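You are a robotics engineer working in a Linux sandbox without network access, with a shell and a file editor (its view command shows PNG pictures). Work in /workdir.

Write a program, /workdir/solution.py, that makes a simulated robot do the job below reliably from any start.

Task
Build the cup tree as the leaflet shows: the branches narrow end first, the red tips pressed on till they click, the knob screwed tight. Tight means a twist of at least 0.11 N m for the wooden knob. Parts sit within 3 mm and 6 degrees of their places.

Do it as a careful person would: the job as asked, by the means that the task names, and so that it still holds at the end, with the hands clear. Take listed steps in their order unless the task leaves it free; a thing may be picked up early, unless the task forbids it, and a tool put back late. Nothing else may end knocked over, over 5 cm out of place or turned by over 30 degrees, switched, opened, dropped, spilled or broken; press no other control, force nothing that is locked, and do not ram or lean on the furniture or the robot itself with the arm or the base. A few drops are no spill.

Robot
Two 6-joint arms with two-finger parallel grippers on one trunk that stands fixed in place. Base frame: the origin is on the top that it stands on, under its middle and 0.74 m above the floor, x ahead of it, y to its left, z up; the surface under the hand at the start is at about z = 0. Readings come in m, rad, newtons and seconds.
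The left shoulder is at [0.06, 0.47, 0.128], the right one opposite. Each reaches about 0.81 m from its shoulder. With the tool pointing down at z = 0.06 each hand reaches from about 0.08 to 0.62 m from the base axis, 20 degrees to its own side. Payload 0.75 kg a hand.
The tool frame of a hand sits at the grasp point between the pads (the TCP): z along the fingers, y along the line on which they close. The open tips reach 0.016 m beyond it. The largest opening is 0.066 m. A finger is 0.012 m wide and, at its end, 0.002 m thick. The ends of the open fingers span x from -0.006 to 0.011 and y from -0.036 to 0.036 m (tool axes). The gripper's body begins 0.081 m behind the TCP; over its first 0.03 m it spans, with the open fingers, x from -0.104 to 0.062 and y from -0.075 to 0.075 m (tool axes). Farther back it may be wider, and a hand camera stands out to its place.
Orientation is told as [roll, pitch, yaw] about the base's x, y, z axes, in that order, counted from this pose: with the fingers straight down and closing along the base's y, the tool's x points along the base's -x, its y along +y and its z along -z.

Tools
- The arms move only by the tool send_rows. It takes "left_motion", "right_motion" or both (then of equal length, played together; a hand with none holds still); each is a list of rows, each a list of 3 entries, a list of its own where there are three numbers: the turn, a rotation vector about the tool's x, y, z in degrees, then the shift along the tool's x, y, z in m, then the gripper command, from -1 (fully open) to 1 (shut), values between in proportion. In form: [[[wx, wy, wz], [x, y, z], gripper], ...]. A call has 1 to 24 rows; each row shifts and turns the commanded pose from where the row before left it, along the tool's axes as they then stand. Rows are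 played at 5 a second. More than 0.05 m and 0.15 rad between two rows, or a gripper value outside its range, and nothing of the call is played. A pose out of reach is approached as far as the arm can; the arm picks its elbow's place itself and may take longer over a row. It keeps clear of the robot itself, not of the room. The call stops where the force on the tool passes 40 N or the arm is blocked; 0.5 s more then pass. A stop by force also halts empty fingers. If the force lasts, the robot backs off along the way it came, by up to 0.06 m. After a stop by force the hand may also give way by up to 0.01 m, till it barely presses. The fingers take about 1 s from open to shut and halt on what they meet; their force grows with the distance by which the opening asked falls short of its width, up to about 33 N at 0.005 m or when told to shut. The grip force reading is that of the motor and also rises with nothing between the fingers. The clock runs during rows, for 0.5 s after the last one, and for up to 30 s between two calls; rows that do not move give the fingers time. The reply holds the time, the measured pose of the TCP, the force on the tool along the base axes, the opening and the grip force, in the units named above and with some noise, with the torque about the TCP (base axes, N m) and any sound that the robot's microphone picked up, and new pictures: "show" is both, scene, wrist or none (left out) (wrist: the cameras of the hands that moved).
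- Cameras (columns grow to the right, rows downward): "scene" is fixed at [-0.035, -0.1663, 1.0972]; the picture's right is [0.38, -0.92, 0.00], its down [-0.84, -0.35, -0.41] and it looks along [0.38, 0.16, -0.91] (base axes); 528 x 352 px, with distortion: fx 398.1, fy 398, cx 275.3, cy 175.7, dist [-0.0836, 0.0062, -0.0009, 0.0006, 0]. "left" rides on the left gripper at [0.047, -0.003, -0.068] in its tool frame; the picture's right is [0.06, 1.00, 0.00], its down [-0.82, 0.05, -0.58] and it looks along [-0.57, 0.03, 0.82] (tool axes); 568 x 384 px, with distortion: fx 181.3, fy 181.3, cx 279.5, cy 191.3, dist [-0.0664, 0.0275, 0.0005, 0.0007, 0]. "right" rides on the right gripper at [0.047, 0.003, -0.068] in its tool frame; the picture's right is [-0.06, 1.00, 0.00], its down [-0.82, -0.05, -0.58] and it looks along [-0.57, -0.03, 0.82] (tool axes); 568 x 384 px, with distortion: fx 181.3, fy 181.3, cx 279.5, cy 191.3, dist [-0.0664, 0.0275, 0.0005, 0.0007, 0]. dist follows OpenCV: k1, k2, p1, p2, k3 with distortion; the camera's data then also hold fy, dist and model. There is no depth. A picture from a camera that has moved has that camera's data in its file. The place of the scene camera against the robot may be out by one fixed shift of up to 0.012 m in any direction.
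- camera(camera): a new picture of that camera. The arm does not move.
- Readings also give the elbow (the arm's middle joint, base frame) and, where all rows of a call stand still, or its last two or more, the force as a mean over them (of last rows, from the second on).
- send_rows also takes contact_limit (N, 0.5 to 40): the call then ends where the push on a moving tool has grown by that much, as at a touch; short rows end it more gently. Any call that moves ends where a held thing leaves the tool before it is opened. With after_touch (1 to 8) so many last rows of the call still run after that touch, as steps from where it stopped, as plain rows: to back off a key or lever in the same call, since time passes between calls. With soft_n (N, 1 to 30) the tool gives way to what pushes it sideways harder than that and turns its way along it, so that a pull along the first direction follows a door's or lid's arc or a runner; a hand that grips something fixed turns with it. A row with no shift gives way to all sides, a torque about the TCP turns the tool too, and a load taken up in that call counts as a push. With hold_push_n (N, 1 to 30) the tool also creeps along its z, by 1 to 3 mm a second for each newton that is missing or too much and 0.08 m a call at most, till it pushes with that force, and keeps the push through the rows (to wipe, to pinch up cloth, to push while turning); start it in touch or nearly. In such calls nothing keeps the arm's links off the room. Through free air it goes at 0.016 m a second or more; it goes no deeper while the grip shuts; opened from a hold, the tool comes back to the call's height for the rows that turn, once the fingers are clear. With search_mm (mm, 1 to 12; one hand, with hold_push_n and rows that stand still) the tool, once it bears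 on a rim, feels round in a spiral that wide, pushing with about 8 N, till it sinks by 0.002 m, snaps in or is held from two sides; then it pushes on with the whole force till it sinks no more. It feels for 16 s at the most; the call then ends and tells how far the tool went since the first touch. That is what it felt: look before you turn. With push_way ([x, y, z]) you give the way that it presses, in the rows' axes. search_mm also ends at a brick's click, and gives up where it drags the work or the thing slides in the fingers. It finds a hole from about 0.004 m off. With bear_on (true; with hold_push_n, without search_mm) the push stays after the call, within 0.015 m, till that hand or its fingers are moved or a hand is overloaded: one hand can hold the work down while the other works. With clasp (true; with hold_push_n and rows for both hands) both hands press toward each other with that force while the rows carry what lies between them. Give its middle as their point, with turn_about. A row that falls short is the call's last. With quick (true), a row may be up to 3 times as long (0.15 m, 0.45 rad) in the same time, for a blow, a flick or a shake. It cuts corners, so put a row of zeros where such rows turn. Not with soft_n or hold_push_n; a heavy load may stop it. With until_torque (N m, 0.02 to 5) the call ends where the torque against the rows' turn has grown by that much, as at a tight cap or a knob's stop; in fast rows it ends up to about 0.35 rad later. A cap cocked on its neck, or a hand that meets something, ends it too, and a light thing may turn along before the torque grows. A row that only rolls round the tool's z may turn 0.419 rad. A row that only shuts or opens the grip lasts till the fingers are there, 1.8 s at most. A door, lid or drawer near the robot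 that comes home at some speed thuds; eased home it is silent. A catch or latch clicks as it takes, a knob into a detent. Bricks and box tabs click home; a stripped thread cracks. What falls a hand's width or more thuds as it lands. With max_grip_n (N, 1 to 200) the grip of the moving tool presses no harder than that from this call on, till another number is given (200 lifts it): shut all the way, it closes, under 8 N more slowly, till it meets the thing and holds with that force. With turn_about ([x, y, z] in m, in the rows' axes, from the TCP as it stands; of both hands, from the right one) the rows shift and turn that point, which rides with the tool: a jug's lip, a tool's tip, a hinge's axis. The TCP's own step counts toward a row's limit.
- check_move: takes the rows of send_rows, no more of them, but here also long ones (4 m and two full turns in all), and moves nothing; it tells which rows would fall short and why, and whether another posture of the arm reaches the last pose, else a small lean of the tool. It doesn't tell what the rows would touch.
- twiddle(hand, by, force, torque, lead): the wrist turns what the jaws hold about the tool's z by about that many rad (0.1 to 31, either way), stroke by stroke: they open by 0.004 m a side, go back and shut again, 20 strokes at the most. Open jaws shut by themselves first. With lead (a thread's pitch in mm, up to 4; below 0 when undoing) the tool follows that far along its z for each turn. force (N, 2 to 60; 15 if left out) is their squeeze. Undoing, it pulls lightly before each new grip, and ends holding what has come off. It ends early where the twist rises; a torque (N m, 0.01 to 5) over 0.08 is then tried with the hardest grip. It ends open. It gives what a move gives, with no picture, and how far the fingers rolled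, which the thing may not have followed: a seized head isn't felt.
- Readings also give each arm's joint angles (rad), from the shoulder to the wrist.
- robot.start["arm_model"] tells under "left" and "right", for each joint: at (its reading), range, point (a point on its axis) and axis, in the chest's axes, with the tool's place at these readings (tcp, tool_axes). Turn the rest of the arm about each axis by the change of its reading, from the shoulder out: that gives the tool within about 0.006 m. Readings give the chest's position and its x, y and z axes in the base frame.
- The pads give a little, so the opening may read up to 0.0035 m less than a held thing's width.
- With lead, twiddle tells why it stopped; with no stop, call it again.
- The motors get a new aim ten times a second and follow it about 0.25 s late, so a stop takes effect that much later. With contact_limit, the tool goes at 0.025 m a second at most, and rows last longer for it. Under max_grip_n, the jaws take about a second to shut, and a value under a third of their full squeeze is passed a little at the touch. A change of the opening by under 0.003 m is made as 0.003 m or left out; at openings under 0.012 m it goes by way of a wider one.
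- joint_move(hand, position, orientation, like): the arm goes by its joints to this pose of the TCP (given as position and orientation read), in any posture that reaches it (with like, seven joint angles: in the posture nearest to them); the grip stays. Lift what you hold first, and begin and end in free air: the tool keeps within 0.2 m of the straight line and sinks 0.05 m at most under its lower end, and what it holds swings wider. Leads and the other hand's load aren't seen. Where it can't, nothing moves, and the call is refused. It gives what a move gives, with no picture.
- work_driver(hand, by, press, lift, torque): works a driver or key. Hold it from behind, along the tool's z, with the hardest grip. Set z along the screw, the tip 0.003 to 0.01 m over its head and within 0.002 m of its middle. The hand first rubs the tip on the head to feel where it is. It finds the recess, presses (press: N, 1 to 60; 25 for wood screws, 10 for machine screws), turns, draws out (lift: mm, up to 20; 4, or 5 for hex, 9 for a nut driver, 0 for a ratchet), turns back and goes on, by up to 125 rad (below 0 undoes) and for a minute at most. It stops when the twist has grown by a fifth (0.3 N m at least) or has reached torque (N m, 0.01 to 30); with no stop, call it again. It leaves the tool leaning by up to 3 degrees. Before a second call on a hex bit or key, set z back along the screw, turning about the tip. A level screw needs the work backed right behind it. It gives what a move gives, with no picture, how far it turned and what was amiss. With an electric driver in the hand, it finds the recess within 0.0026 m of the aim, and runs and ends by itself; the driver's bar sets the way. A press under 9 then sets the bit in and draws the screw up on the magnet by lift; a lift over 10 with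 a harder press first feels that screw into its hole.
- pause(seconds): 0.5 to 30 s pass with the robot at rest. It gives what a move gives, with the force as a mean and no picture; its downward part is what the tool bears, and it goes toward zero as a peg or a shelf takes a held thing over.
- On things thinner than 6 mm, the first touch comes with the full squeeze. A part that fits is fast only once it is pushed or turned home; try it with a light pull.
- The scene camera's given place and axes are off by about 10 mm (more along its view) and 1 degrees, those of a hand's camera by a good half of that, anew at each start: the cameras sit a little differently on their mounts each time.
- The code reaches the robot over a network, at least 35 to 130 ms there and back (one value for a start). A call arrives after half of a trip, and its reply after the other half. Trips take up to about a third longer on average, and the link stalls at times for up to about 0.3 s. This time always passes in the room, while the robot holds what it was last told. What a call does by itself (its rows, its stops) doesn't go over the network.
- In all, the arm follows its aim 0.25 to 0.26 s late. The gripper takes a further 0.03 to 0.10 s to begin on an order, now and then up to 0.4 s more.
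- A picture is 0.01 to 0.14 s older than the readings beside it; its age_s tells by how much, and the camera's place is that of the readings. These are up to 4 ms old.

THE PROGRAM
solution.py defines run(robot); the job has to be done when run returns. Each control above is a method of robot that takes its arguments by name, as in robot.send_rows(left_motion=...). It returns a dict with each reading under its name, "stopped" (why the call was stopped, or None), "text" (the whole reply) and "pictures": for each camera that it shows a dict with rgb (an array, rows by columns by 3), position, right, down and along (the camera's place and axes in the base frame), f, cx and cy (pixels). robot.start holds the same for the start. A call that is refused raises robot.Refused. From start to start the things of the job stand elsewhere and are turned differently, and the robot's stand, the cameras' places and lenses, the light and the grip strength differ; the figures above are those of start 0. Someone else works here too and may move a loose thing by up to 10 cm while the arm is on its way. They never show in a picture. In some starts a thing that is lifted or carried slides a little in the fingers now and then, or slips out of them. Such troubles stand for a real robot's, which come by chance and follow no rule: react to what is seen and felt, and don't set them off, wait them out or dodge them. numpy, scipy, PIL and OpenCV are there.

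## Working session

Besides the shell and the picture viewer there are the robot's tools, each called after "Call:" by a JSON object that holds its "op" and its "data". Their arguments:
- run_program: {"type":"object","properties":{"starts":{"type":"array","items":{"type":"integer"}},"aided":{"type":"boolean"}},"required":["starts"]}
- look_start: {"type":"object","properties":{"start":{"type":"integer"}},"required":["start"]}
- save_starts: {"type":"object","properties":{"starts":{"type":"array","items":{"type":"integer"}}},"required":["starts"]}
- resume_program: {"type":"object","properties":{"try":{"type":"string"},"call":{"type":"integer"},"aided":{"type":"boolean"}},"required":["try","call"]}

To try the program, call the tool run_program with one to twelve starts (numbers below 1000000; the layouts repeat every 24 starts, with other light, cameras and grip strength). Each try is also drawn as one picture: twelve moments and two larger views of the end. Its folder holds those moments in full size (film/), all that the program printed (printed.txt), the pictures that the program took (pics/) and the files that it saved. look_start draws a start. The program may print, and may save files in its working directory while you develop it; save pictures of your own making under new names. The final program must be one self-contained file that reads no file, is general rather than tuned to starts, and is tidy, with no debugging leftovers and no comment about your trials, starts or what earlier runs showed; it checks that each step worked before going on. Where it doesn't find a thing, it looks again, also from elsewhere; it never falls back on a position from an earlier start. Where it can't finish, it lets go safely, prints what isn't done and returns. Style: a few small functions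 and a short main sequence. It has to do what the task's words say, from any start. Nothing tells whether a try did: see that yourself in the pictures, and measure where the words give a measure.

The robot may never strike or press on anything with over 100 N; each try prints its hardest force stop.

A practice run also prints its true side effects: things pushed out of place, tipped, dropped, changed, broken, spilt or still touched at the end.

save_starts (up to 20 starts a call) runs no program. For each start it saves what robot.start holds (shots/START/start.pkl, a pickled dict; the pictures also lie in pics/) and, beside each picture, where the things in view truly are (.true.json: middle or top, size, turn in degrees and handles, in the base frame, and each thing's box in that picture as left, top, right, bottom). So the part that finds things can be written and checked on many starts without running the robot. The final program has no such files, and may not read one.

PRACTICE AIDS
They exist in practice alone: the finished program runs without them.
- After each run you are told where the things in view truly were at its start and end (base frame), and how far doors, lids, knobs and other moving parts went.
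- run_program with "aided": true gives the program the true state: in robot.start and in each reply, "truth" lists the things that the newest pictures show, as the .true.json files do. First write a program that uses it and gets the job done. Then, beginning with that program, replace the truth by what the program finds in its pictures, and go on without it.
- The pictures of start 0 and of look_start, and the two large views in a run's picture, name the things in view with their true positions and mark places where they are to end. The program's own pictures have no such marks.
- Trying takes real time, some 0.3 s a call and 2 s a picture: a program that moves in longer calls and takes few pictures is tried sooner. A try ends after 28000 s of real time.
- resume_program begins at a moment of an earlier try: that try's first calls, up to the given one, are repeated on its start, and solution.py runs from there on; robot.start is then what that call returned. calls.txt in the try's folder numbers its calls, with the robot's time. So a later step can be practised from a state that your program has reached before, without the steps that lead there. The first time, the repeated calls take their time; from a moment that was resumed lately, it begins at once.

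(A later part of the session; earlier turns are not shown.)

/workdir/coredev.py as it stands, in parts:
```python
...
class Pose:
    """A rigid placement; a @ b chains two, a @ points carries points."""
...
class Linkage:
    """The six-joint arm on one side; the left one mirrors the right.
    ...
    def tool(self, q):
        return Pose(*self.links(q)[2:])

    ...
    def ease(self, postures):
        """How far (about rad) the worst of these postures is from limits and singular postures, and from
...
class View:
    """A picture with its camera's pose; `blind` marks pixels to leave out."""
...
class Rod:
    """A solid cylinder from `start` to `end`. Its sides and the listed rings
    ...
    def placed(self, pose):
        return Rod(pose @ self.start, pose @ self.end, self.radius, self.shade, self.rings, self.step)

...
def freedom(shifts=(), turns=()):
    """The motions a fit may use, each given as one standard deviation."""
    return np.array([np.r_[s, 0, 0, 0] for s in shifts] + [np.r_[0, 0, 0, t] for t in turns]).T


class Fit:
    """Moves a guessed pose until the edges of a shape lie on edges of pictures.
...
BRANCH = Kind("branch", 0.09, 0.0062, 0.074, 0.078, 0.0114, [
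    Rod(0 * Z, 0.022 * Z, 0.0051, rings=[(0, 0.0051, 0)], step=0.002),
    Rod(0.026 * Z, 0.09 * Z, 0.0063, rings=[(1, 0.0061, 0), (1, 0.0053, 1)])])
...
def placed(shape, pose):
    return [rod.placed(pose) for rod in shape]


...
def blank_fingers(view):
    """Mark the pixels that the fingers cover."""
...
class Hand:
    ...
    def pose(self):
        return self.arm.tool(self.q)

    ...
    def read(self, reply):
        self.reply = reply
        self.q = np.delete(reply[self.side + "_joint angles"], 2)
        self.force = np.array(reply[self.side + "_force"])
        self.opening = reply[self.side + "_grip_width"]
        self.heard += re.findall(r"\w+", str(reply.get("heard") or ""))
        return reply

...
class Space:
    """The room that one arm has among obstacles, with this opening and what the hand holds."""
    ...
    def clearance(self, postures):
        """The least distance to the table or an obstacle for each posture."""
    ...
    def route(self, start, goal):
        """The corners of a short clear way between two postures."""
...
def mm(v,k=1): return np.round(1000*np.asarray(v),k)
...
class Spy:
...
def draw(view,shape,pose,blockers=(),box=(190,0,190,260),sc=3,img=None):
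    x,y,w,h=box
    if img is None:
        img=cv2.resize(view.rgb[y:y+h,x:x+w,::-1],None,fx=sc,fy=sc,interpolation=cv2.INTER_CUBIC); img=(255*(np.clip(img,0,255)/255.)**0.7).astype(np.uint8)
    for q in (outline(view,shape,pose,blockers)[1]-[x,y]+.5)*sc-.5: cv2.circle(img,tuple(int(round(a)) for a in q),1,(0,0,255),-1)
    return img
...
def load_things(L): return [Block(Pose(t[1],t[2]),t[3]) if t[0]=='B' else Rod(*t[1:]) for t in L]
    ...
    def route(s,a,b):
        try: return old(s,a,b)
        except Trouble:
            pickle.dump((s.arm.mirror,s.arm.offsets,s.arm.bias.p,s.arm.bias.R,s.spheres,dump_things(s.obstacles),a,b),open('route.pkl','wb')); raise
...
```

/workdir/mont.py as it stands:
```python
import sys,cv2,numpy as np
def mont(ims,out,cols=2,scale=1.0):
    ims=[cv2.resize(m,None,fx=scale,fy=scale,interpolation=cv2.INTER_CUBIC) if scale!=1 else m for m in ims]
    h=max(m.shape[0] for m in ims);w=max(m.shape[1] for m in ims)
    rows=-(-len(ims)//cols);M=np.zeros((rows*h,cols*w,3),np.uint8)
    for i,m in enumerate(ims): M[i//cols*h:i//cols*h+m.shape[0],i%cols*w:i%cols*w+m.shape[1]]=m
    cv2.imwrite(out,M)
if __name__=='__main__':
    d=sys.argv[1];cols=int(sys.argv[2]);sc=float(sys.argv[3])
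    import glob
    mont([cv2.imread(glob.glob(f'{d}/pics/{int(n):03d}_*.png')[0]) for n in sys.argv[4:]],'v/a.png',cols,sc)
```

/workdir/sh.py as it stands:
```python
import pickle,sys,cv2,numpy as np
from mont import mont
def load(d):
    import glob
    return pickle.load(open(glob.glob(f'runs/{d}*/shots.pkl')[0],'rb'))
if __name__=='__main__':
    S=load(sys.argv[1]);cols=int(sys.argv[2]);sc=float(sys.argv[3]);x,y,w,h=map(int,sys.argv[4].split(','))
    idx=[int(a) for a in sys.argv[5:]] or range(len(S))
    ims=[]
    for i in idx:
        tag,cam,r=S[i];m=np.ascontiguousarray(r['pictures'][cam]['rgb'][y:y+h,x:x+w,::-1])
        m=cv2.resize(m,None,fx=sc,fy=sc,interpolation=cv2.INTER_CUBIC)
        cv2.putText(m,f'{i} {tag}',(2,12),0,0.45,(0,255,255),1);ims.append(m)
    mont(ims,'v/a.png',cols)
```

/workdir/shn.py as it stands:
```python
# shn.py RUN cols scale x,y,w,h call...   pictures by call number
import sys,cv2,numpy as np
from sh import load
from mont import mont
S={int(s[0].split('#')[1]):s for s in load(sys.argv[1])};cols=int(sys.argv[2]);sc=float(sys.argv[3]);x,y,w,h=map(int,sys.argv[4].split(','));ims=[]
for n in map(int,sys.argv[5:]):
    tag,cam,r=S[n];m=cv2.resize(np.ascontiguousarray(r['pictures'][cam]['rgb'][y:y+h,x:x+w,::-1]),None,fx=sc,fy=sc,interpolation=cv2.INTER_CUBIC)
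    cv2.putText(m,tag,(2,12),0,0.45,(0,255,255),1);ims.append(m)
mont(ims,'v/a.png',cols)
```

```bash
cd /workdir && cat src/d_find.py src/j_knob.py src/dev.py ex/main.py
```

```text
# ------------------------------------------------------------ finding things

class Chart:
    """A square patch of the table, as pictures show it from above."""

    def __init__(self, middle, half, cell):
        steps = np.arange(-half, half + cell / 2, cell)
        self.cell = cell
        self.points = np.stack(np.meshgrid(middle[0] + steps, middle[1] + steps, [0.0]), -1)[:, :, 0]

    def lay(self, view, image, height):
        """An image of this view laid on the plane at this height; NaN where the view doesn't show it."""
        points = self.points + height * Z
        uv = view.project(points)
        seen = view.shows(uv) & (unit(view.pose.p - points)[..., 2] > 0.35)
        return np.where(seen[..., None], sample(image, uv), np.nan)

    def colours(self, views, height):
        """The median tint of each cell, which keeps only what lies at about this height."""
        laid = np.sort([self.lay(view, tint(view), height) for view in views], 0)
        count = np.isfinite(laid).sum(0, keepdims=True)
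        return (np.take_along_axis(laid, (count - 1) // 2, 0) + np.take_along_axis(laid, count // 2, 0))[0] / 2

    def match(self, image, inside, around, yaw=0.0):
        """At each cell, the image's mean inside one shape less its mean in the rest of another."""
        steps = self.cell * np.arange(-int(0.23 / self.cell), int(0.23 / self.cell) + 1)
        offsets = np.stack(np.meshgrid(steps, steps, [0.0]), -1)[:, :, 0] @ about(2, yaw)
        inner, outer = (np.clip(0.5 - shape.distance(offsets) / self.cell, 0, 1) for shape in (inside, around))
        outer *= 1 - inner
        return cv2.filter2D(np.nan_to_num(image), -1, inner / inner.sum() - outer / outer.sum())

    def find(self, image, inside, around, least, apart, yaws=(0.0,)):
        """The poses on the table where the match is best, best first and some way apart."""
        scores = np.array([self.match(image, inside, around, yaw) for yaw in yaws])
        found = []
        while scores.max() > least and len(found) < 8:
            k, row, column = np.unravel_index(np.argmax(scores), scores.shape)
            found.append(Pose(self.points[row, column], about(2, yaws[k])))
            found[-1].score = scores.max()  #D
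            scores[:, np.linalg.norm(self.points - found[-1].p, axis=2) < apart] = least
        return found


ANY_YAW = np.diag([0, 0, 0, 0, 0, 9.0])
WORK_AREA = Chart((0.25, 0.15), 0.3, 0.005)
TABLE = Chart((0.3, -0.05), 0.65, 0.003)


def tint(view):
    """Log colours against those of the table, which takes out the light's colour and strength."""
    colours = np.log(view.rgb + 4)
    table = WORK_AREA.lay(view, colours, 0).reshape(-1, 3)
    return colours - np.nanmedian(table if np.isfinite(table).any() else colours[view.blind == 0], 0)


def redness(colours):
    red, green, blue = np.moveaxis(colours, -1, 0)
    return np.clip((red - green - 2 * np.maximum(green - blue - 0.1, 0)) / 0.7, 0, 1)


def woodiness(colours):
    red, green, blue = np.moveaxis(colours, -1, 0)
    return np.clip(np.min([red - green, green - blue, 0.54 - (red - green)], 0) / 0.22, 0, 1)


def steeliness(colours):
    return np.clip((colours[..., 2] - colours[..., 1]) / 0.13, 0, 1)


def darkness(colours):
    return np.clip(-colours[..., 1] / 0.6, 0, 1)


def whiteness(colours):
    red, green, blue = np.moveaxis(colours, -1, 0)
    return np.clip((blue + 3 * (blue - green)) / 0.7, 0, 1)


def disc(radius):
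    return Rod(-Z, Z, radius)


def bar(length, width, x=0.0):
    return Block(Pose(x * X), [length, width, 1])


def spot_stand(views, chart):
    """The stand's rough place, from pictures whose poses may be some degrees off."""
    size = int(0.05 / chart.cell) | 1
    total = 0
    for view in views:
        score = chart.match(darkness(chart.colours([view], 0.005)), disc(BASE_RADIUS), disc(BASE_RADIUS + 0.02))
        total = total + cv2.blur(cv2.dilate(np.maximum(score - 0.2, 0), np.ones((size, size))), (size, size))
    total[np.min([thing.distance(chart.points) for thing in ROBOT], 0) < 0.05] = 0
    return Pose(chart.points[np.unravel_index(np.argmax(total), total.shape)]) if total.max() > 0.15 else None


def spot_tips(views, chart):
    return chart.find(redness(chart.colours(views, 0.012)), disc(0.009), disc(0.022), 0.45, 0.016)


def spot_knobs(views, chart):
    return chart.find(woodiness(chart.colours(views, 0.024)), disc(0.016), disc(0.034), 0.53, 0.04)


def spot_bars(views, chart, steel_before=0):
    """Poses at the middle of what may be lying branches, with x along them."""
    new = np.maximum(steeliness(chart.colours(views, 0.008)) - steel_before, 0)
    return chart.find(new, bar(0.09, 0.012), bar(0.12, 0.042), 0.15, 0.06, np.radians(np.arange(0, 180, 5)))


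def spot_holders(views, chart):
    return chart.find(woodiness(chart.colours(views, 0.022)), bar(0.182, 0.048), bar(0.21, 0.076), 0.5, 0.1,
                      np.radians(np.arange(-90, 90, 3)))


def spot_leaflets(views, chart):
    """Poses of the leaflets that stand on the table: the middle of the front edge, x pointing behind."""
    white = np.nan_to_num(whiteness(chart.colours(views, 0)), nan=0.3)
    return chart.find(white, bar(0.018, 0.42, 0.009), bar(0.036, 0.47), 0.48, 0.2, np.radians(np.arange(-40, 41, 2)))


def support(views, shape, pose, blockers=()):
    """How strongly the pictures show edges along the shape's outline, from 0 to 1."""
    strengths = [np.zeros(1)]
    for view in views:
        _, uv, normal, shade = outline(view, shape, pose, blockers)
        if len(uv):
            strengths.append(contrast(view, uv, normal, shade, 1).max(1))
    return np.concatenate(strengths).mean()


def best_yaw(views, shape, pose, yaws):
    """The upright pose, turned by one of these angles, that the pictures support best."""
    return pose.spun(max(yaws, key=lambda yaw: support(views, shape, pose.spun(yaw)) - 0.003 * abs(yaw)))


def calibrate(hand, views, rough):
    """Correct the hand's arm and these views of its camera by the stand in them. Returns the stand's pose."""
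    hand.calibrate_camera(views[::3])
    for view in views:
        view.pose = view.tool @ hand.camera
    stand = None
    for shape in (ROUND_STAND, ROUND_STAND, STAND):
        sightings = []
        for view in views:
            guess = stand or spot_stand([view], Chart(rough.p, 0.14, 0.005))
            if guess is None:
                continue
            shift, tilt = (0.004, 0.015) if stand else (0.01, 0.04)
            free = freedom(shift * np.eye(3), [tilt * X, tilt * Y, 0.05 * Z])
            fit = Fit([(view, shape, ())], guess, guess @ STAND_MIDDLE, free, search=(10, 4) if stand else (24, 10, 5))
            if fit.match > 0.5 and fit.count > 60:
                sightings.append((view.q, view.tool.inv @ fit.pose, fit.spread + (shape is not STAND) * ANY_YAW))
        if len(sightings) < 4:
            raise Trouble("the stand does not show in enough pictures")
        stand = hand.calibrate_arm(sightings, stand or rough)
        for view in views:
            view.tool = hand.arm.tool(view.q)
            view.pose = view.tool @ hand.camera
        if shape is not STAND:
            stand = best_yaw(views, STAND[-4:], stand, np.radians(np.arange(0, 180, 4)))
    hand.calibrated = True
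    dbg('calibrated', len(sightings), mm(hand.arm.offsets, 0), mm(stand.p), deg(stand.yaw))  #D
    return stand


# ------------------------------------------------------------------ the knob

THREAD_PITCH, STROKE_START, STROKE_END = 0.00125, 2.8, -2.5
SEATING_TORQUE, TIGHT_TORQUE, FINAL_TORQUE = 0.12, 0.2, 0.28
BEARING_FORCE, TEST_PULL = 6, 4
KNOB_OPENING = 0.048


def way_to_screw(bench, stand, hold):
    space = over_post(bench, KNOB_OPENING)
    return best_way(space, stand @ KNOB_SEAT, hold, [0.03 * Z, 0 * Z], ALL_ROUND, lambda tool, q: -0.2 * abs(q[5] - 2.4))


def twist(hand):
    """The torque with which the hand turns against what it holds."""
    return -np.array(hand.reply[hand.side + "_wrist_torque"]) @ hand.pose.z


def bear_and_turn(hand, rest, angles, force, **options):
    """Roll the wrist through these angles, bearing down on the knob so that the stand stays put."""
    posture = hand.posture_for(rest) + hand.give(PAD, -force * Z)
    return hand.loosely([np.r_[posture[:5], angle] for angle in angles], **options)


def final_twist(hand, rest):
    """Turn on in small steps until the twist is ample, or plainly slight. Returns the most that held for two steps."""
    twists = [0.0]
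    for angle in hand.q[5] - 0.025 * np.arange(1, 21):
        bear_and_turn(hand, rest, [angle] * (len(SWINGS) + 1), 2 * BEARING_FORCE)
        twists.append(twist(hand))
        if min(twists[-2:]) > FINAL_TORQUE or len(twists) > 4 and np.mean(twists[-3:]) < SEATING_TORQUE / 2:
            break
    dbg('twists', np.round(twists, 2), round(hand.q[5], 2))  #D
    return np.minimum(twists[1:], twists[:-1]).max()


def stroke(hand, rest):
    """Turn the gripped knob as far as the wrist goes, or until it is tight. True if it is."""
    for _ in range(10):
        angles = np.arange(hand.q[5], STROKE_END, -0.115)[1:24]
        if len(angles) < 2:
            break
        going = bear_and_turn(hand, rest, angles, BEARING_FORCE, until_torque=TIGHT_TORQUE)
        dbg('stroke', going, mm(hand.pose.p - rest.p), np.round(hand.force, 1), round(twist(hand), 2), round(hand.q[5], 2), hand.opening)  #D
        if (not going or twist(hand) > SEATING_TORQUE) and final_twist(hand, rest) > TIGHT_TORQUE:
            return True
    return False


def start_knob(bench):
    """Set the knob on the stud and give it a first turn. A light pull tells whether the thread has taken."""
    hand = bench.hand
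    move_stand(bench, place_in_reach(bench))
    fetch(bench, KNOB)
    way = way_to_screw(bench, bench.stand, hand.part.pose)
    if way is None:
        raise Trouble("the knob cannot be brought to the post")

    def is_on(mouth):
        dbg('knob sunk', mm(sunk(hand, mouth)), np.round(hand.force, 1))  #D
        first = hand.aim[5]
        stroke(hand, hand.pose)
        turned = hand.pose
        hand.nudge(turned, hand.give(PAD, TEST_PULL * Z))
        fast = hand.pose.p[2] - turned.p[2] < 0.002
        dbg('fast', fast, mm(hand.pose.p - turned.p), mm(sunk(hand, mouth)))  #D
        if fast:
            hand.nudge(turned)
        else:
            hand.roll(first, 0.3)
        return fast

    slide_on(bench, way, lambda: Pose(see_stand(bench)[1] @ (STUD_TOP * Z), bench.stand.R), ENGAGED, is_on)
    bench.knob = Part(KNOB, KNOB_STARTED)
    let_go(hand, 0.02 * Z)


def see_knob(bench):
    """Look at the knob on the post. Returns the middle of its foot."""
    view = bench.hand.look()
    bench.stand = locate_tree(bench, [view], 0.6)
    guess = bench.stand @ bench.knob.pose
    fit = Fit([(view, KNOB.shape, ())], guess, guess.p, freedom([0.002 * X, 0.002 * Y, 0.001 * Z]), (10, 4))
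    dbg('knob', round(fit.match, 2), fit.count, mm(bench.stand.inv @ fit.pose.p))  #D
    if fit.match < 0.3 or not shows_colour([view], woodiness, fit.pose @ (KNOB.grasp * Z)):
        raise Trouble("the knob is not on the post")
    bench.knob.pose = Pose(max(fit.pose.p[2], POST_TOP) * Z)
    return fit.pose.p


def tighten_knob(bench):
    """Screw the knob down stroke by stroke, with a new grip for each, until it is tight."""
    hand, hold = bench.hand, usual_hold(bench.hand, KNOB)
    way = way_to_screw(bench, bench.stand, hold)
    if way is None:
        raise Trouble("the hand cannot get at the knob")
    hand.set_opening(KNOB_OPENING)
    bench.travel(hand, way.postures[0])
    hand.roll(STROKE_START, 0.4)
    facing = about(2, (hand.pose @ hold).yaw)
    for strokes in range(14):
        if strokes % 3 == 0:
            rest = Pose(see_knob(bench), facing) @ hold.inv
            hand.creep(rest, -Z, PAD)
        hand.set_opening(0)
        if abs(hand.opening - KNOB.width) > 0.004:
            raise Trouble("the fingers did not close on the knob")
        tight = stroke(hand, rest)
        hand.nudge(hand.pose)
        if tight:
            let_go(hand, 0.03 * Z)
            if see_knob(bench)[2] > POST_TOP + 0.004:
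                raise Trouble("the knob is tight before it is down")
            bench.tight = True
            return
        sink = min(THREAD_PITCH * (STROKE_START - hand.q[5]) / (2 * np.pi), bench.knob.pose.p[2] - POST_TOP)
        bench.knob.pose, rest = bench.knob.pose + -sink * Z, rest + -sink * Z
        hand.set_opening(KNOB_OPENING)
        hand.roll(STROKE_START, 0.4)
        hand.nudge(rest)
    raise Trouble("the knob does not get tight")


# ---- dev only
import pickle
np.set_printoptions(suppress=True, linewidth=200)
SH=[]
def mm(v,k=1): return np.round(1000*np.asarray(v),k)
def deg(v): return np.round(np.degrees(v),1)
def truth(r,name): return [t for t in r.get('truth',[]) if name in t['name']]
def notes(r): return [l for l in r['text'].split('\n') if not any(l.startswith(a) for a in('time','left_','right_','chest','left joints','right joints','stops so far'))]
class Spy:
    def __init__(s,robot): s.r=robot; s.start=robot.start; s.Refused=robot.Refused; s.last=robot.start; s.n=0; s.tag=''; s.truth=robot.start.get('truth',[]); s.moves=[]; SPY[0]=s
    def __getattr__(s,name):
        def call(**k):
            r=getattr(s.r,name)(**k); s.n+=1
            if name=='camera':
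                s.truth=r.get('truth',[]); SH.append((f'{s.tag}#{s.n}',k['camera'],{**{a:b for a,b in s.last.items() if a!='pictures'},**r}))
            elif name!='check_move':
                s.last=r; t=notes(r)
                if t: dbg('   NOTE',name,[x[:230] for x in t])
            return r
        return call
def save(extra=None):
    pickle.dump(SH,open('shots.pkl','wb')); pickle.dump(extra,open('log.pkl','wb'))
def frame(z,xhint):
    z=unit(z); y=unit(np.cross(z,xhint)); return np.c_[np.cross(y,z),y,z]
def sph(az,tilt): az,tilt=np.radians([az,tilt]); return np.array([np.sin(tilt)*np.cos(az),np.sin(tilt)*np.sin(az),np.cos(tilt)])
def viewpose(target,az,tilt,dist,row=150):
    v=-sph(az,tilt); R=frame(v,sph(az,tilt+90))@about(1,np.arctan2(0.57,0.82)+np.arctan((row-191)/181.))
    return Pose(np.asarray(target)-v*dist-R@[0.047,0,-0.068],R)
def jump(h,goal): return h.play(h.arc(h.arm.joints(h.aim),h.arm.joints(goal)))
def draw(view,shape,pose,blockers=(),box=(190,0,190,260),sc=3,img=None):
    x,y,w,h=box
    if img is None:
        img=cv2.resize(view.rgb[y:y+h,x:x+w,::-1],None,fx=sc,fy=sc,interpolation=cv2.INTER_CUBIC); img=(255*(np.clip(img,0,255)/255.)**0.7).astype(np.uint8)
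    for q in (outline(view,shape,pose,blockers)[1]-[x,y]+.5)*sc-.5: cv2.circle(img,tuple(int(round(a)) for a in q),1,(0,0,255),-1)
    return img
MOVES=[]
def _hook():
    old=Hand.play
    def play(h,postures,**k):
        ok=old(h,postures,**k); MOVES.append((h.side,h.reply['time'],h.aim.copy(),h.q.copy(),np.r_[h.force,h.reply[h.side+'_wrist_torque']],ok,dict(k))); return ok
    Hand.play=play
_hook()
def save(extra=None):
    pickle.dump(SH,open('shots.pkl','wb')); pickle.dump(extra,open('log.pkl','wb')); pickle.dump(MOVES,open('moves.pkl','wb'))
def resumed(robot):
    robot=Spy(robot); r=robot.pause(seconds=.5); robot.start={**r,'pictures':{s:robot.camera(camera=s)['pictures'][s] for s in('left','right')}}; return robot

SPY=[None]
LOG=open('dbg.txt','a')
def dbg(*a):
    s=SPY[0]
    if s: print(f'[{s.n}]',*a,file=LOG,flush=True)
    else: print(*a)
SEEN=[]
def _hook2():
    global see_stand
    old=see_stand
    def see_stand(bench,*a,**k):
        h=bench.hand; before=bench.stand
        try: return old(bench,*a,**k)
        finally: SEEN.append(dict(i=len(SH)-1,camera=(h.camera.p,h.camera.R),offsets=h.arm.offsets.copy(),bias=(h.arm.bias.p,h.arm.bias.R),part=h.part and (h.part.kind.name,h.part.pose.p,h.part.pose.R),stand=(before.p,before.R),branches={k:(b.pose.p,b.pose.R) for k,b in bench.branches.items()}))
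_hook2()
def save(extra=None):
    for n,v in dict(shots=SH,log=extra,moves=MOVES,seen=SEEN).items(): pickle.dump(v,open(n+'.pkl','wb'))
def dump_things(things): return [('B',t.pose.p,t.pose.R,t.size) if isinstance(t,Block) else ('R',t.start,t.end,t.radius) for t in things]
def load_things(L): return [Block(Pose(t[1],t[2]),t[3]) if t[0]=='B' else Rod(*t[1:]) for t in L]
def _hook3():
    old=Space.route
    def route(s,a,b):
        try: return old(s,a,b)
        except Trouble:
            pickle.dump((s.arm.mirror,s.arm.offsets,s.arm.bias.p,s.arm.bias.R,s.spheres,dump_things(s.obstacles),a,b),open('route.pkl','wb')); raise
    Space.route=route
_hook3()
_run=run
def run(robot):
    import traceback
    robot=Spy(robot)
    try: _run(robot)
    except Exception: t=traceback.format_exc(); dbg(t); print(t.strip().split('\n')[-1])
    finally: save()
```

```bash
cd /workdir && python3 shn.py 051_start170 2 1.4 0,0,568,384 21 23 65 67 | tail -3
```

```text
Traceback (most recent call last):
  File "/workdir/shn.py", line 7, in <module>
    tag,cam,r=S[n];m=cv2.resize(np.ascontiguousarray(r['pictures'][cam]['rgb'][y:y+h,x:x+w,::-1]),None,fx=sc,fy=sc,interpolation=cv2.INTER_CUBIC)
              ~^^^
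KeyError: 21
```

View /workdir/v/a.png

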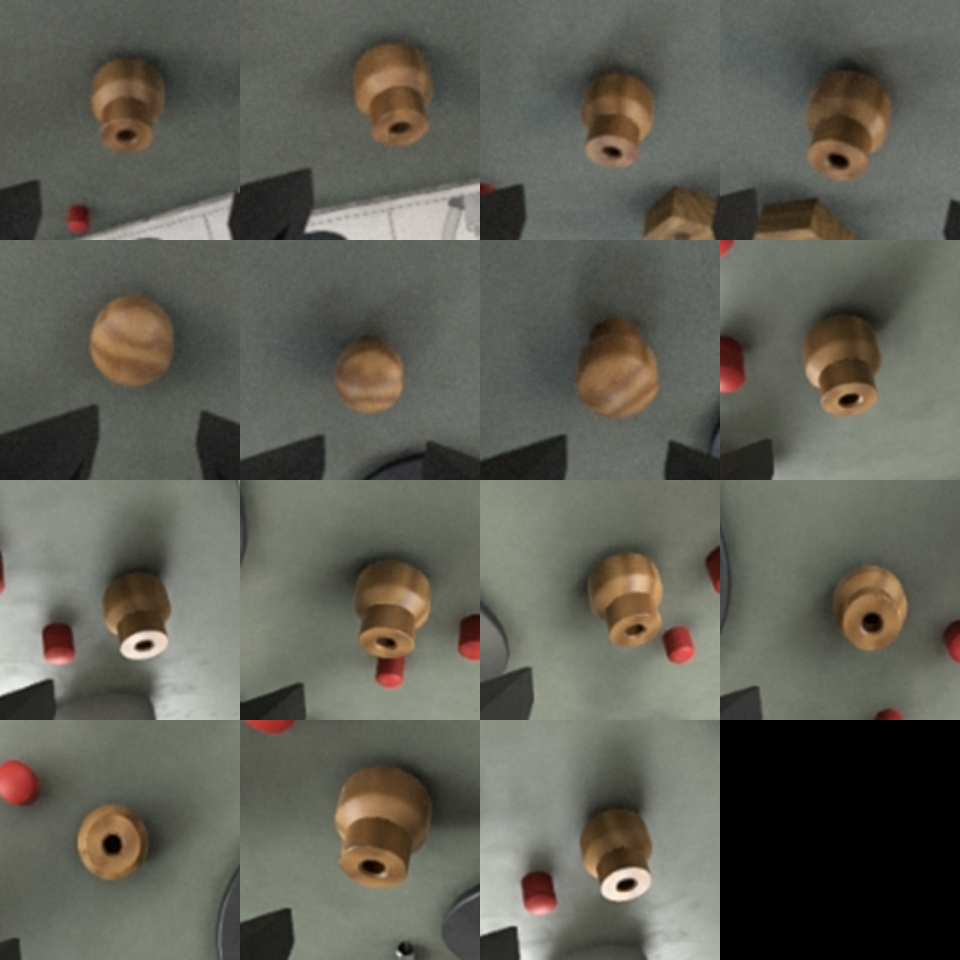

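```bash
cd /workdir && python3 shn.py 051_start170 2 1.3 0,0,568,384 27 34 65 67 98 100 | tail -3
```

```text
(no output)
```

View /workdir/v/a.png

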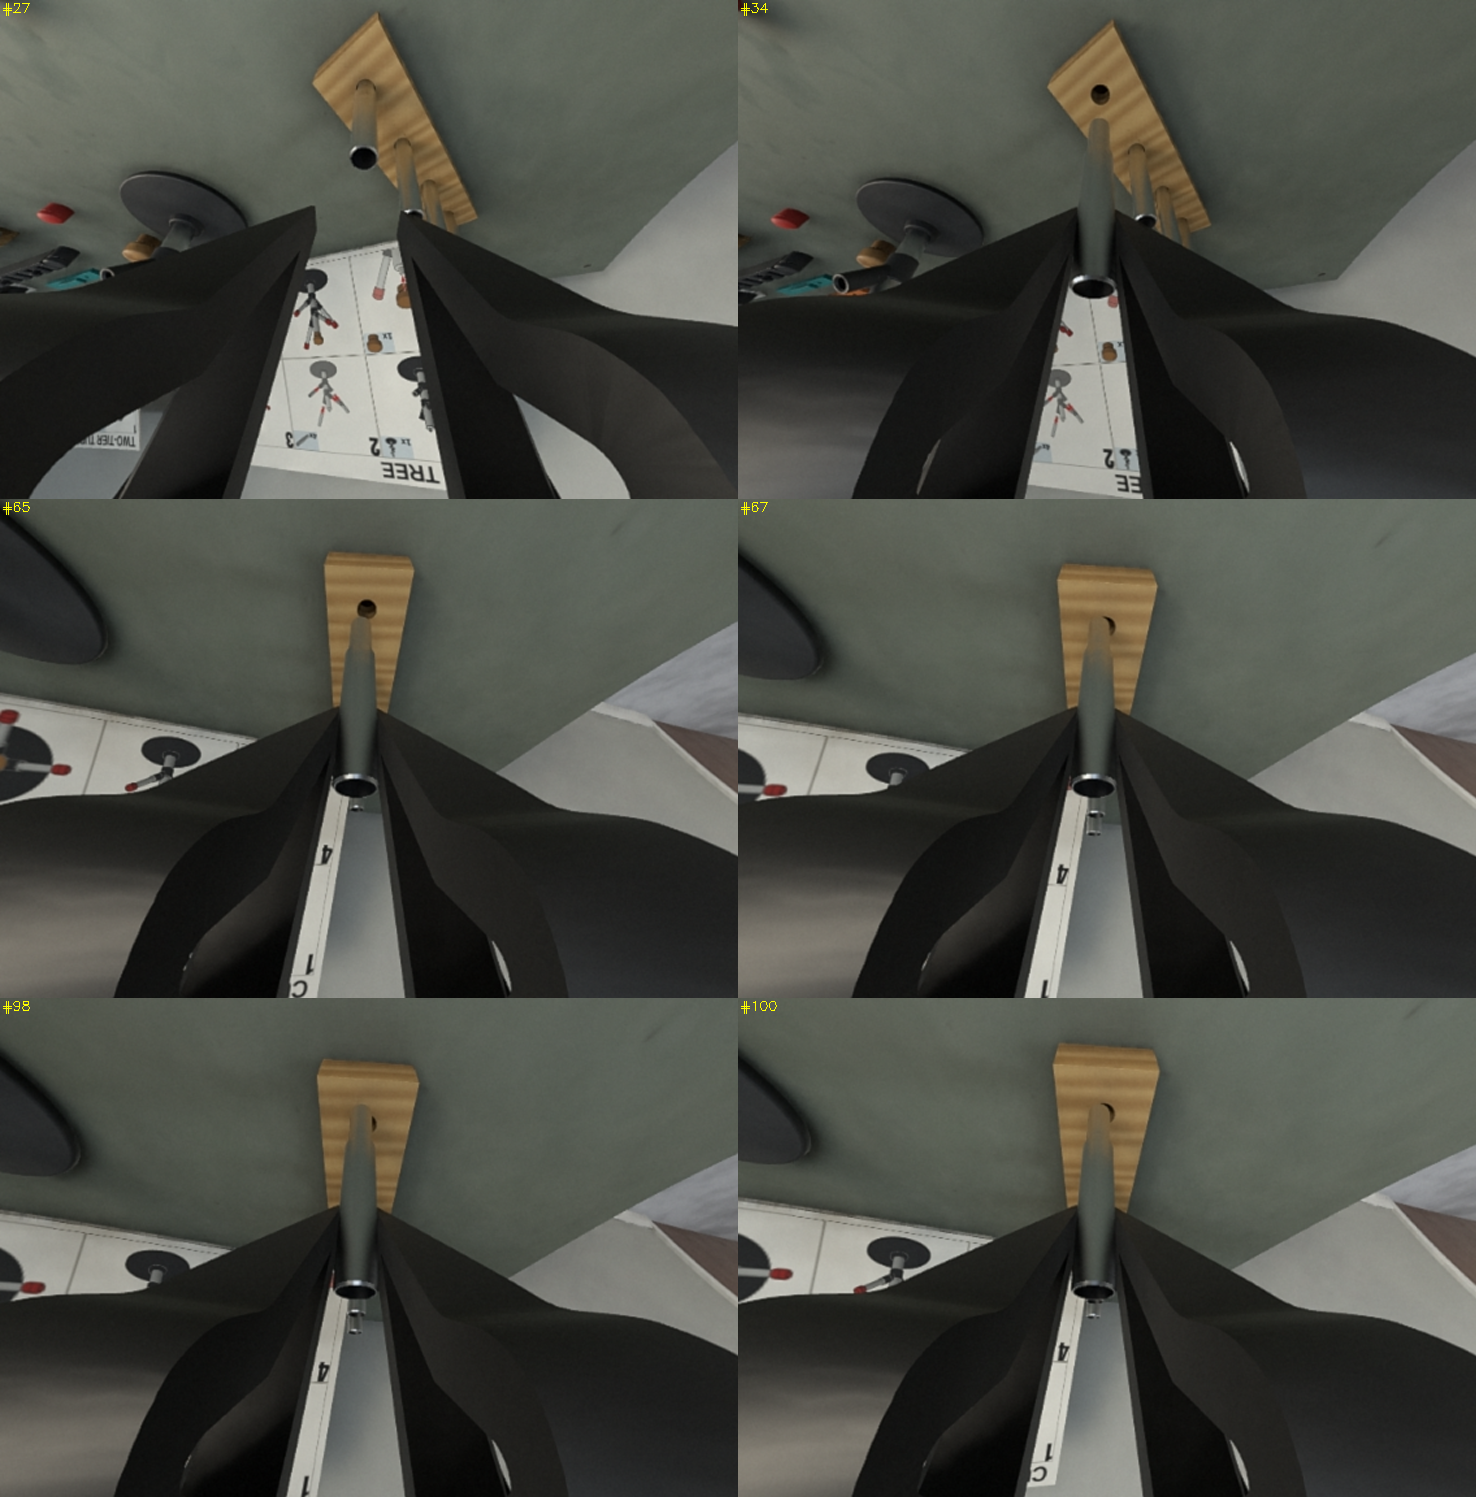

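```bash
cd /workdir && cat sh.py && cat > g1.py <<'EOF'
import pickle,sys
exec(open('coredev.py').read())
from sh import load
from mont import mont
run='051_start170'
S={int(s[0].split('#')[1]):s for s in load(run)}
seen=pickle.load(open(f'runs/{run}/seen.pkl','rb'))[0]
arm=Linkage('left'); arm.offsets=seen['offsets']; arm.bias=Pose(*seen['bias']); cam=Pose(*seen['camera'])
hold=Pose(*seen['part'][1:])
def view(n):
    r=S[n][2]; q=np.delete(r['left_joint angles'],2); t=arm.tool(q)
    v=View(r['pictures']['left'],t@cam); v.tool,v.q,v.opening=t,q,r['left_grip_width']; blank_fingers(v); return v
mouth=Pose([0.344,0.333,0.024])
ims=[]
for rad in (0.0053,0.0056,0.006,0.0064):
  HOLE=[Rod(-0.001*Z,0*Z,rad,rings=[(1,rad,1)],step=1)]
  for ns in ([34],[65],[67],[65,67],[98],[100],[65,67,98,100]):
    sights=[(view(n),HOLE,placed(BRANCH.shape,view(n).tool@hold)) for n in ns]
    f=Fit(sights,mouth,mouth.p,freedom([0.003*X,0.003*Y]),(14,5))
    print(rad,ns,round(f.match,2),f.count,mm(f.pose.p), 'end',mm(view(ns[-1]).tool@hold.p))
    if rad==0.006 and len(ns)==1: ims.append(draw(sights[0][0],HOLE,f.pose,sights[0][2],box=(230,30,110,110),sc=4))
mont(ims,'v/a.png',3)
EOF
python3 g1.py
```

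```text
import pickle,sys,cv2,numpy as np
from mont import mont
def load(d):
    import glob
    return pickle.load(open(glob.glob(f'runs/{d}*/shots.pkl')[0],'rb'))
if __name__=='__main__':
    S=load(sys.argv[1]);cols=int(sys.argv[2]);sc=float(sys.argv[3]);x,y,w,h=map(int,sys.argv[4].split(','))
    idx=[int(a) for a in sys.argv[5:]] or range(len(S))
    ims=[]
    for i in idx:
        tag,cam,r=S[i];m=np.ascontiguousarray(r['pictures'][cam]['rgb'][y:y+h,x:x+w,::-1])
        m=cv2.resize(m,None,fx=sc,fy=sc,interpolation=cv2.INTER_CUBIC)
        cv2.putText(m,f'{i} {tag}',(2,12),0,0.45,(0,255,255),1);ims.append(m)
    mont(ims,'v/a.png',cols)
0.0053 [34] 0.88 16 [343.8 333.6  24. ] end [344.2 333.8  66.1]
0.0053 [65] 0.88 11 [343.8 333.4  24. ] end [339.4 329.2  56.2]
0.0053 [67] 0.89 4 [343.5 334.2  24. ] end [339.1 329.4  34.5]
0.0053 [65, 67] 0.86 15 [343.6 333.7  24. ] end [339.1 329.4  34.5]
0.0053 [98] 0.74 5 [343.7 334.   24. ] end [341.1 330.3  32.7]
0.0053 [100] 0.65 9 [343.3 333.5  24. ] end [345.  331.4  34.1]
0.0053 [65, 67, 98, 100] 0.77 29 [343.5 333.7  24. ] end [345.  331.4  34.1]
0.0056 [34] 0.9 16 [343.9 333.6  24. ] end [344.2 333.8  66.1]
0.0056 [65] 0.9 11 [344.1 333.3  24. ] end [339.4 329.2  56.2]
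0.0056 [67] 0.89 4 [343.7 333.9  24. ] end [339.1 329.4  34.5]
0.0056 [65, 67] 0.89 15 [343.9 333.6  24. ] end [339.1 329.4  34.5]
0.0056 [98] 0.71 5 [343.8 333.7  24. ] end [341.1 330.3  32.7]
0.0056 [100] 0.64 9 [343.6 333.3  24. ] end [345.  331.4  34.1]
0.0056 [65, 67, 98, 100] 0.78 29 [343.8 333.6  24. ] end [345.  331.4  34.1]
0.006 [34] 0.87 16 [343.9 333.6  24. ] end [344.2 333.8  66.1]
0.006 [65] 0.89 11 [344.5 333.3  24. ] end [339.4 329.2  56.2]
0.006 [67] 0.89 4 [343.9 333.5  24. ] end [339.1 329.4  34.5]
0.006 [65, 67] 0.88 15 [344.3 333.5  24. ] end [339.1 329.4  34.5]
0.006 [98] 0.71 5 [344.  333.4  24. ] end [341.1 330.3  32.7]
0.006 [100] 0.64 9 [344.  333.1  24. ] end [345.  331.4  34.1]
0.006 [65, 67, 98, 100] 0.77 29 [344.2 333.4  24. ] end [345.  331.4  34.1]
0.0064 [34] 0.75 17 [344.  333.5  24. ] end [344.2 333.8  66.1]
0.0064 [65] 0.84 11 [345.  333.3  24. ] end [339.4 329.2  56.2]
0.0064 [67] 0.88 5 [344.1 333.2  24. ] end [339.1 329.4  34.5]
0.0064 [65, 67] 0.84 16 [344.8 333.4  24. ] end [339.1 329.4  34.5]
0.0064 [98] 0.7 5 [344.1 332.9  24. ] end [341.1 330.3  32.7]
0.0064 [100] 0.63 10 [344.3 332.6  24. ] end [345.  331.4  34.1]
0.0064 [65, 67, 98, 100] 0.75 30 [344.6 333.2  24. ] end [345.  331.4  34.1]
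```

View /workdir/v/a.png

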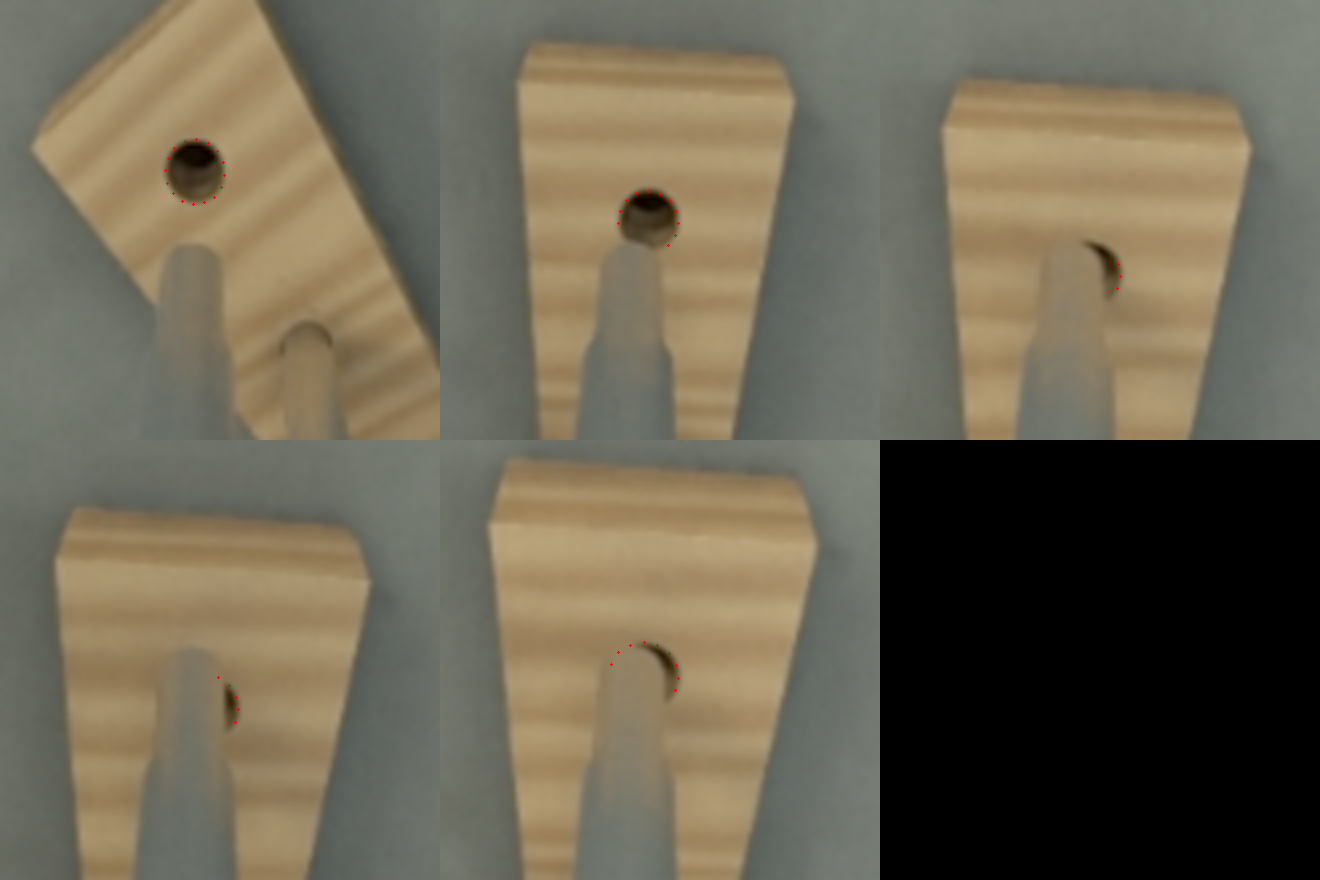

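```bash
cd /workdir && grep -v -e feed -e '\] hold' -e colour runs/051_start165/dbg.txt | cut -c1-200 | grep -n -B12 -A14 'no clear way' | head -90
cat > g2.py <<'EOF'
import pickle,sys,time
exec(open('coredev.py').read())
m,off,bp,bR,sph_,things,a,b=pickle.load(open(f'runs/{sys.argv[1]}/route.pkl','rb'))
arm=Linkage('left' if m<0 else 'right'); arm.offsets=off; arm.bias=Pose(bp,bR)
sp=Space(arm,load_things(things),0.02); sp.spheres=sph_
for q in (a,b):
    print(np.round(q,2),mm(arm.tool(q).p),np.round(arm.tool(q).z,2),'clear',mm(sp.clearance(q)),'ease',round(arm.ease(q),3))
    d=[]
    for t in sp.obstacles:
        s2=Space(arm,[t],0.02); s2.spheres=sph_; d.append(s2.clearance(q)[0])
    for k in np.argsort(d)[:3]: print('   ',things[k][0],mm(things[k][1]),mm(d[k]))
for i in range(5):
    t=time.time()
    try: print(len(sp.route(a,b)),round(time.time()-t,1))
    except Trouble as e: print(e,round(time.time()-t,1))
EOF
python3 g2.py 051_start165
```

```text
135-[405] CLICK 2 35
136-[406] stand 0.7 270 [-0.2 -0.6  0.1] [-0.1 -0.4  0.1]
137-[406] tip 2 0.81 61 [ 0.7  2.1 -1.2]
138-[406] handy {1: 2.31}
139-[406] bring right 20.0
140-[426] calibrated 9 [-0.  4. -7.  1. -2.  8.] [276.7 158.3   0. ] -20.8
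141-[426] helper 1.5 [  72.2 -473.2  128. ]
142-[430] see red tip 0.82 66 [ 1.2  7.9 -1.5]
143-[432] see red tip 0.83 66 [ 1.   1.1 -0.7]
144-[438] reached [-0.6 -0.2 -0.3] spin 50.0 2.63
145-[439] grip 0.0165
146-[442] put [150. -40.   0.] [0. 0. 1.] [ 0.06  0.32 -0.95]
147:[460] Trouble: no clear way for the arm
148-[483] locate 0.58 [272.7 159.9   0. ] -20.3
149-[483] tree [0.52, 0.67, 0.47, 0.52]
150-[483] branches [0.3, 0.29, 0.26, 0.26]
151-[483] found [('red', 0.15, -0.045), ('kno', 0.36, -0.026)] [[0.54, 0.18]]
152-[483] handy {1: 2.31}
153-[492] inspect red tip 4 [121.  73.  19.  16.   4.  43.  41.  13.  29.  13.   9.  47.  42.  14.]
154-[492] rests [149.5 -44.6   9.5] 143.7 0.0
155-[496] see red tip 0.81 66 [ 0.8  0.4 -1.7]
156-[498] see red tip 0.81 66 [-0.1 -1.1 -2. ]
157-[499] reached [0.4 0.2 0.6] spin 140.0 2.64
158-[500] grip 0.0168
159-[506] stand 0.68 305 [1.2 1.3 0.2] [-0.6  0.2  0.5]
160-[506] branch 1 0.75 75 foot [ 0.1 -0.1 -3.3] end [ 0.2 -1.  86.7]
161-[509] stand 0.72 281 [-0.1  0.6  0.1] [-0.5  0.2  0.3]
--
173-[541]   press 25 [-2.  -0.1  0.1] [11.6 -1.8 24.2] []
174-[542]    NOTE send_rows ['heard: snap']
175-[542]   press 30 [-1.8 -0.6 -0.5] [14.6  1.1 30.2] ['snap']
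176-[543] CLICK 1 35
177-[544] stand 0.7 315 [ 1.  -0.5  0.2] [-0.2  0.  -0.2]
178-[544] tip 1 0.76 62 [ 0.3  0.3 -2.1]
179-[544] bring right 20.0
180-[549] see knob 0.75 94 [-0.2  4.3  0.7]
181-[552] see knob 0.69 98 [ 0.5 -0.   1. ]
182-[558] reached [ 1.3 -0.9  0. ] spin 60.0 3.04
183-[559] grip 0.0322
184-[562] put [150. -10.   0.] [0. 0. 1.] [ 0.06  0.34 -0.94]
185:[580] Trouble: no clear way for the arm
186-[602] locate 0.6 [273.2 160.    0. ] -20.1
187-[602] tree [0.51, 0.45, 0.5, 0.47]
188-[602] branches [0.31, 0.28, 0.28, 0.27]
189-[602] found [('kno', 0.152, -0.013)] [[0.54, 0.18], [0.55, -0.55]]
190-[613] inspect knob 4 [108. -28. -58. -43. -61. -41. -47. -26. -27. -23. -37. -30. -46. -33. -59. -43. -57. -34. -41. -34. -24. -17. -39. -17. -48. -29.]
191-[613] rests [151.6 -11.8  17.5] 108.7 0.0
192-[617] see knob 0.73 79 [-1.  -0.4  0.1]
193-[620] see knob 0.65 79 [-0.1  0.8 -0.8]
194-[626] reached [-0.1 -0.2 -0.3] spin 170.0 3.05
195-[627] grip 0.0322
196-[632] stand 0.71 287 [0.2 0.3 0.2] [-0.1 -0.2  0.3]
197-[634] stand 0.71 295 [-0.1 -0.1  0.1] [-0.  -0.1 -0.2]
198-[634] spot [0. 0. 0.]
199-[638] crept [-0.7  0.3  1.9]
[ 0.   -0.33  1.59  0.    1.9   0.  ] [298.4 474.4 325.5] [-0.04  0.02 -1.  ] clear [218.3] ease 0.299
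    R [ 60. 470.   0.] 218.3
    R [298.1 229.4 191.6] 247.3
    R [302.  241.5 202.8] 247.6
[ 1.41  0.18  1.97 -0.12  0.43  0.12] [146.8  10.2  80.8] [ 0.14 -0.5  -0.85] clear [23.8] ease 0.177
    B [-150.    0.  600.] 23.8
    R [150. -10.  31.] 28.0
    R [246.8  87.2 199.5] 29.2
no clear way for the arm 15.3
3 10.1
3 9.7
no clear way for the arm 14.9
4 15.4
```

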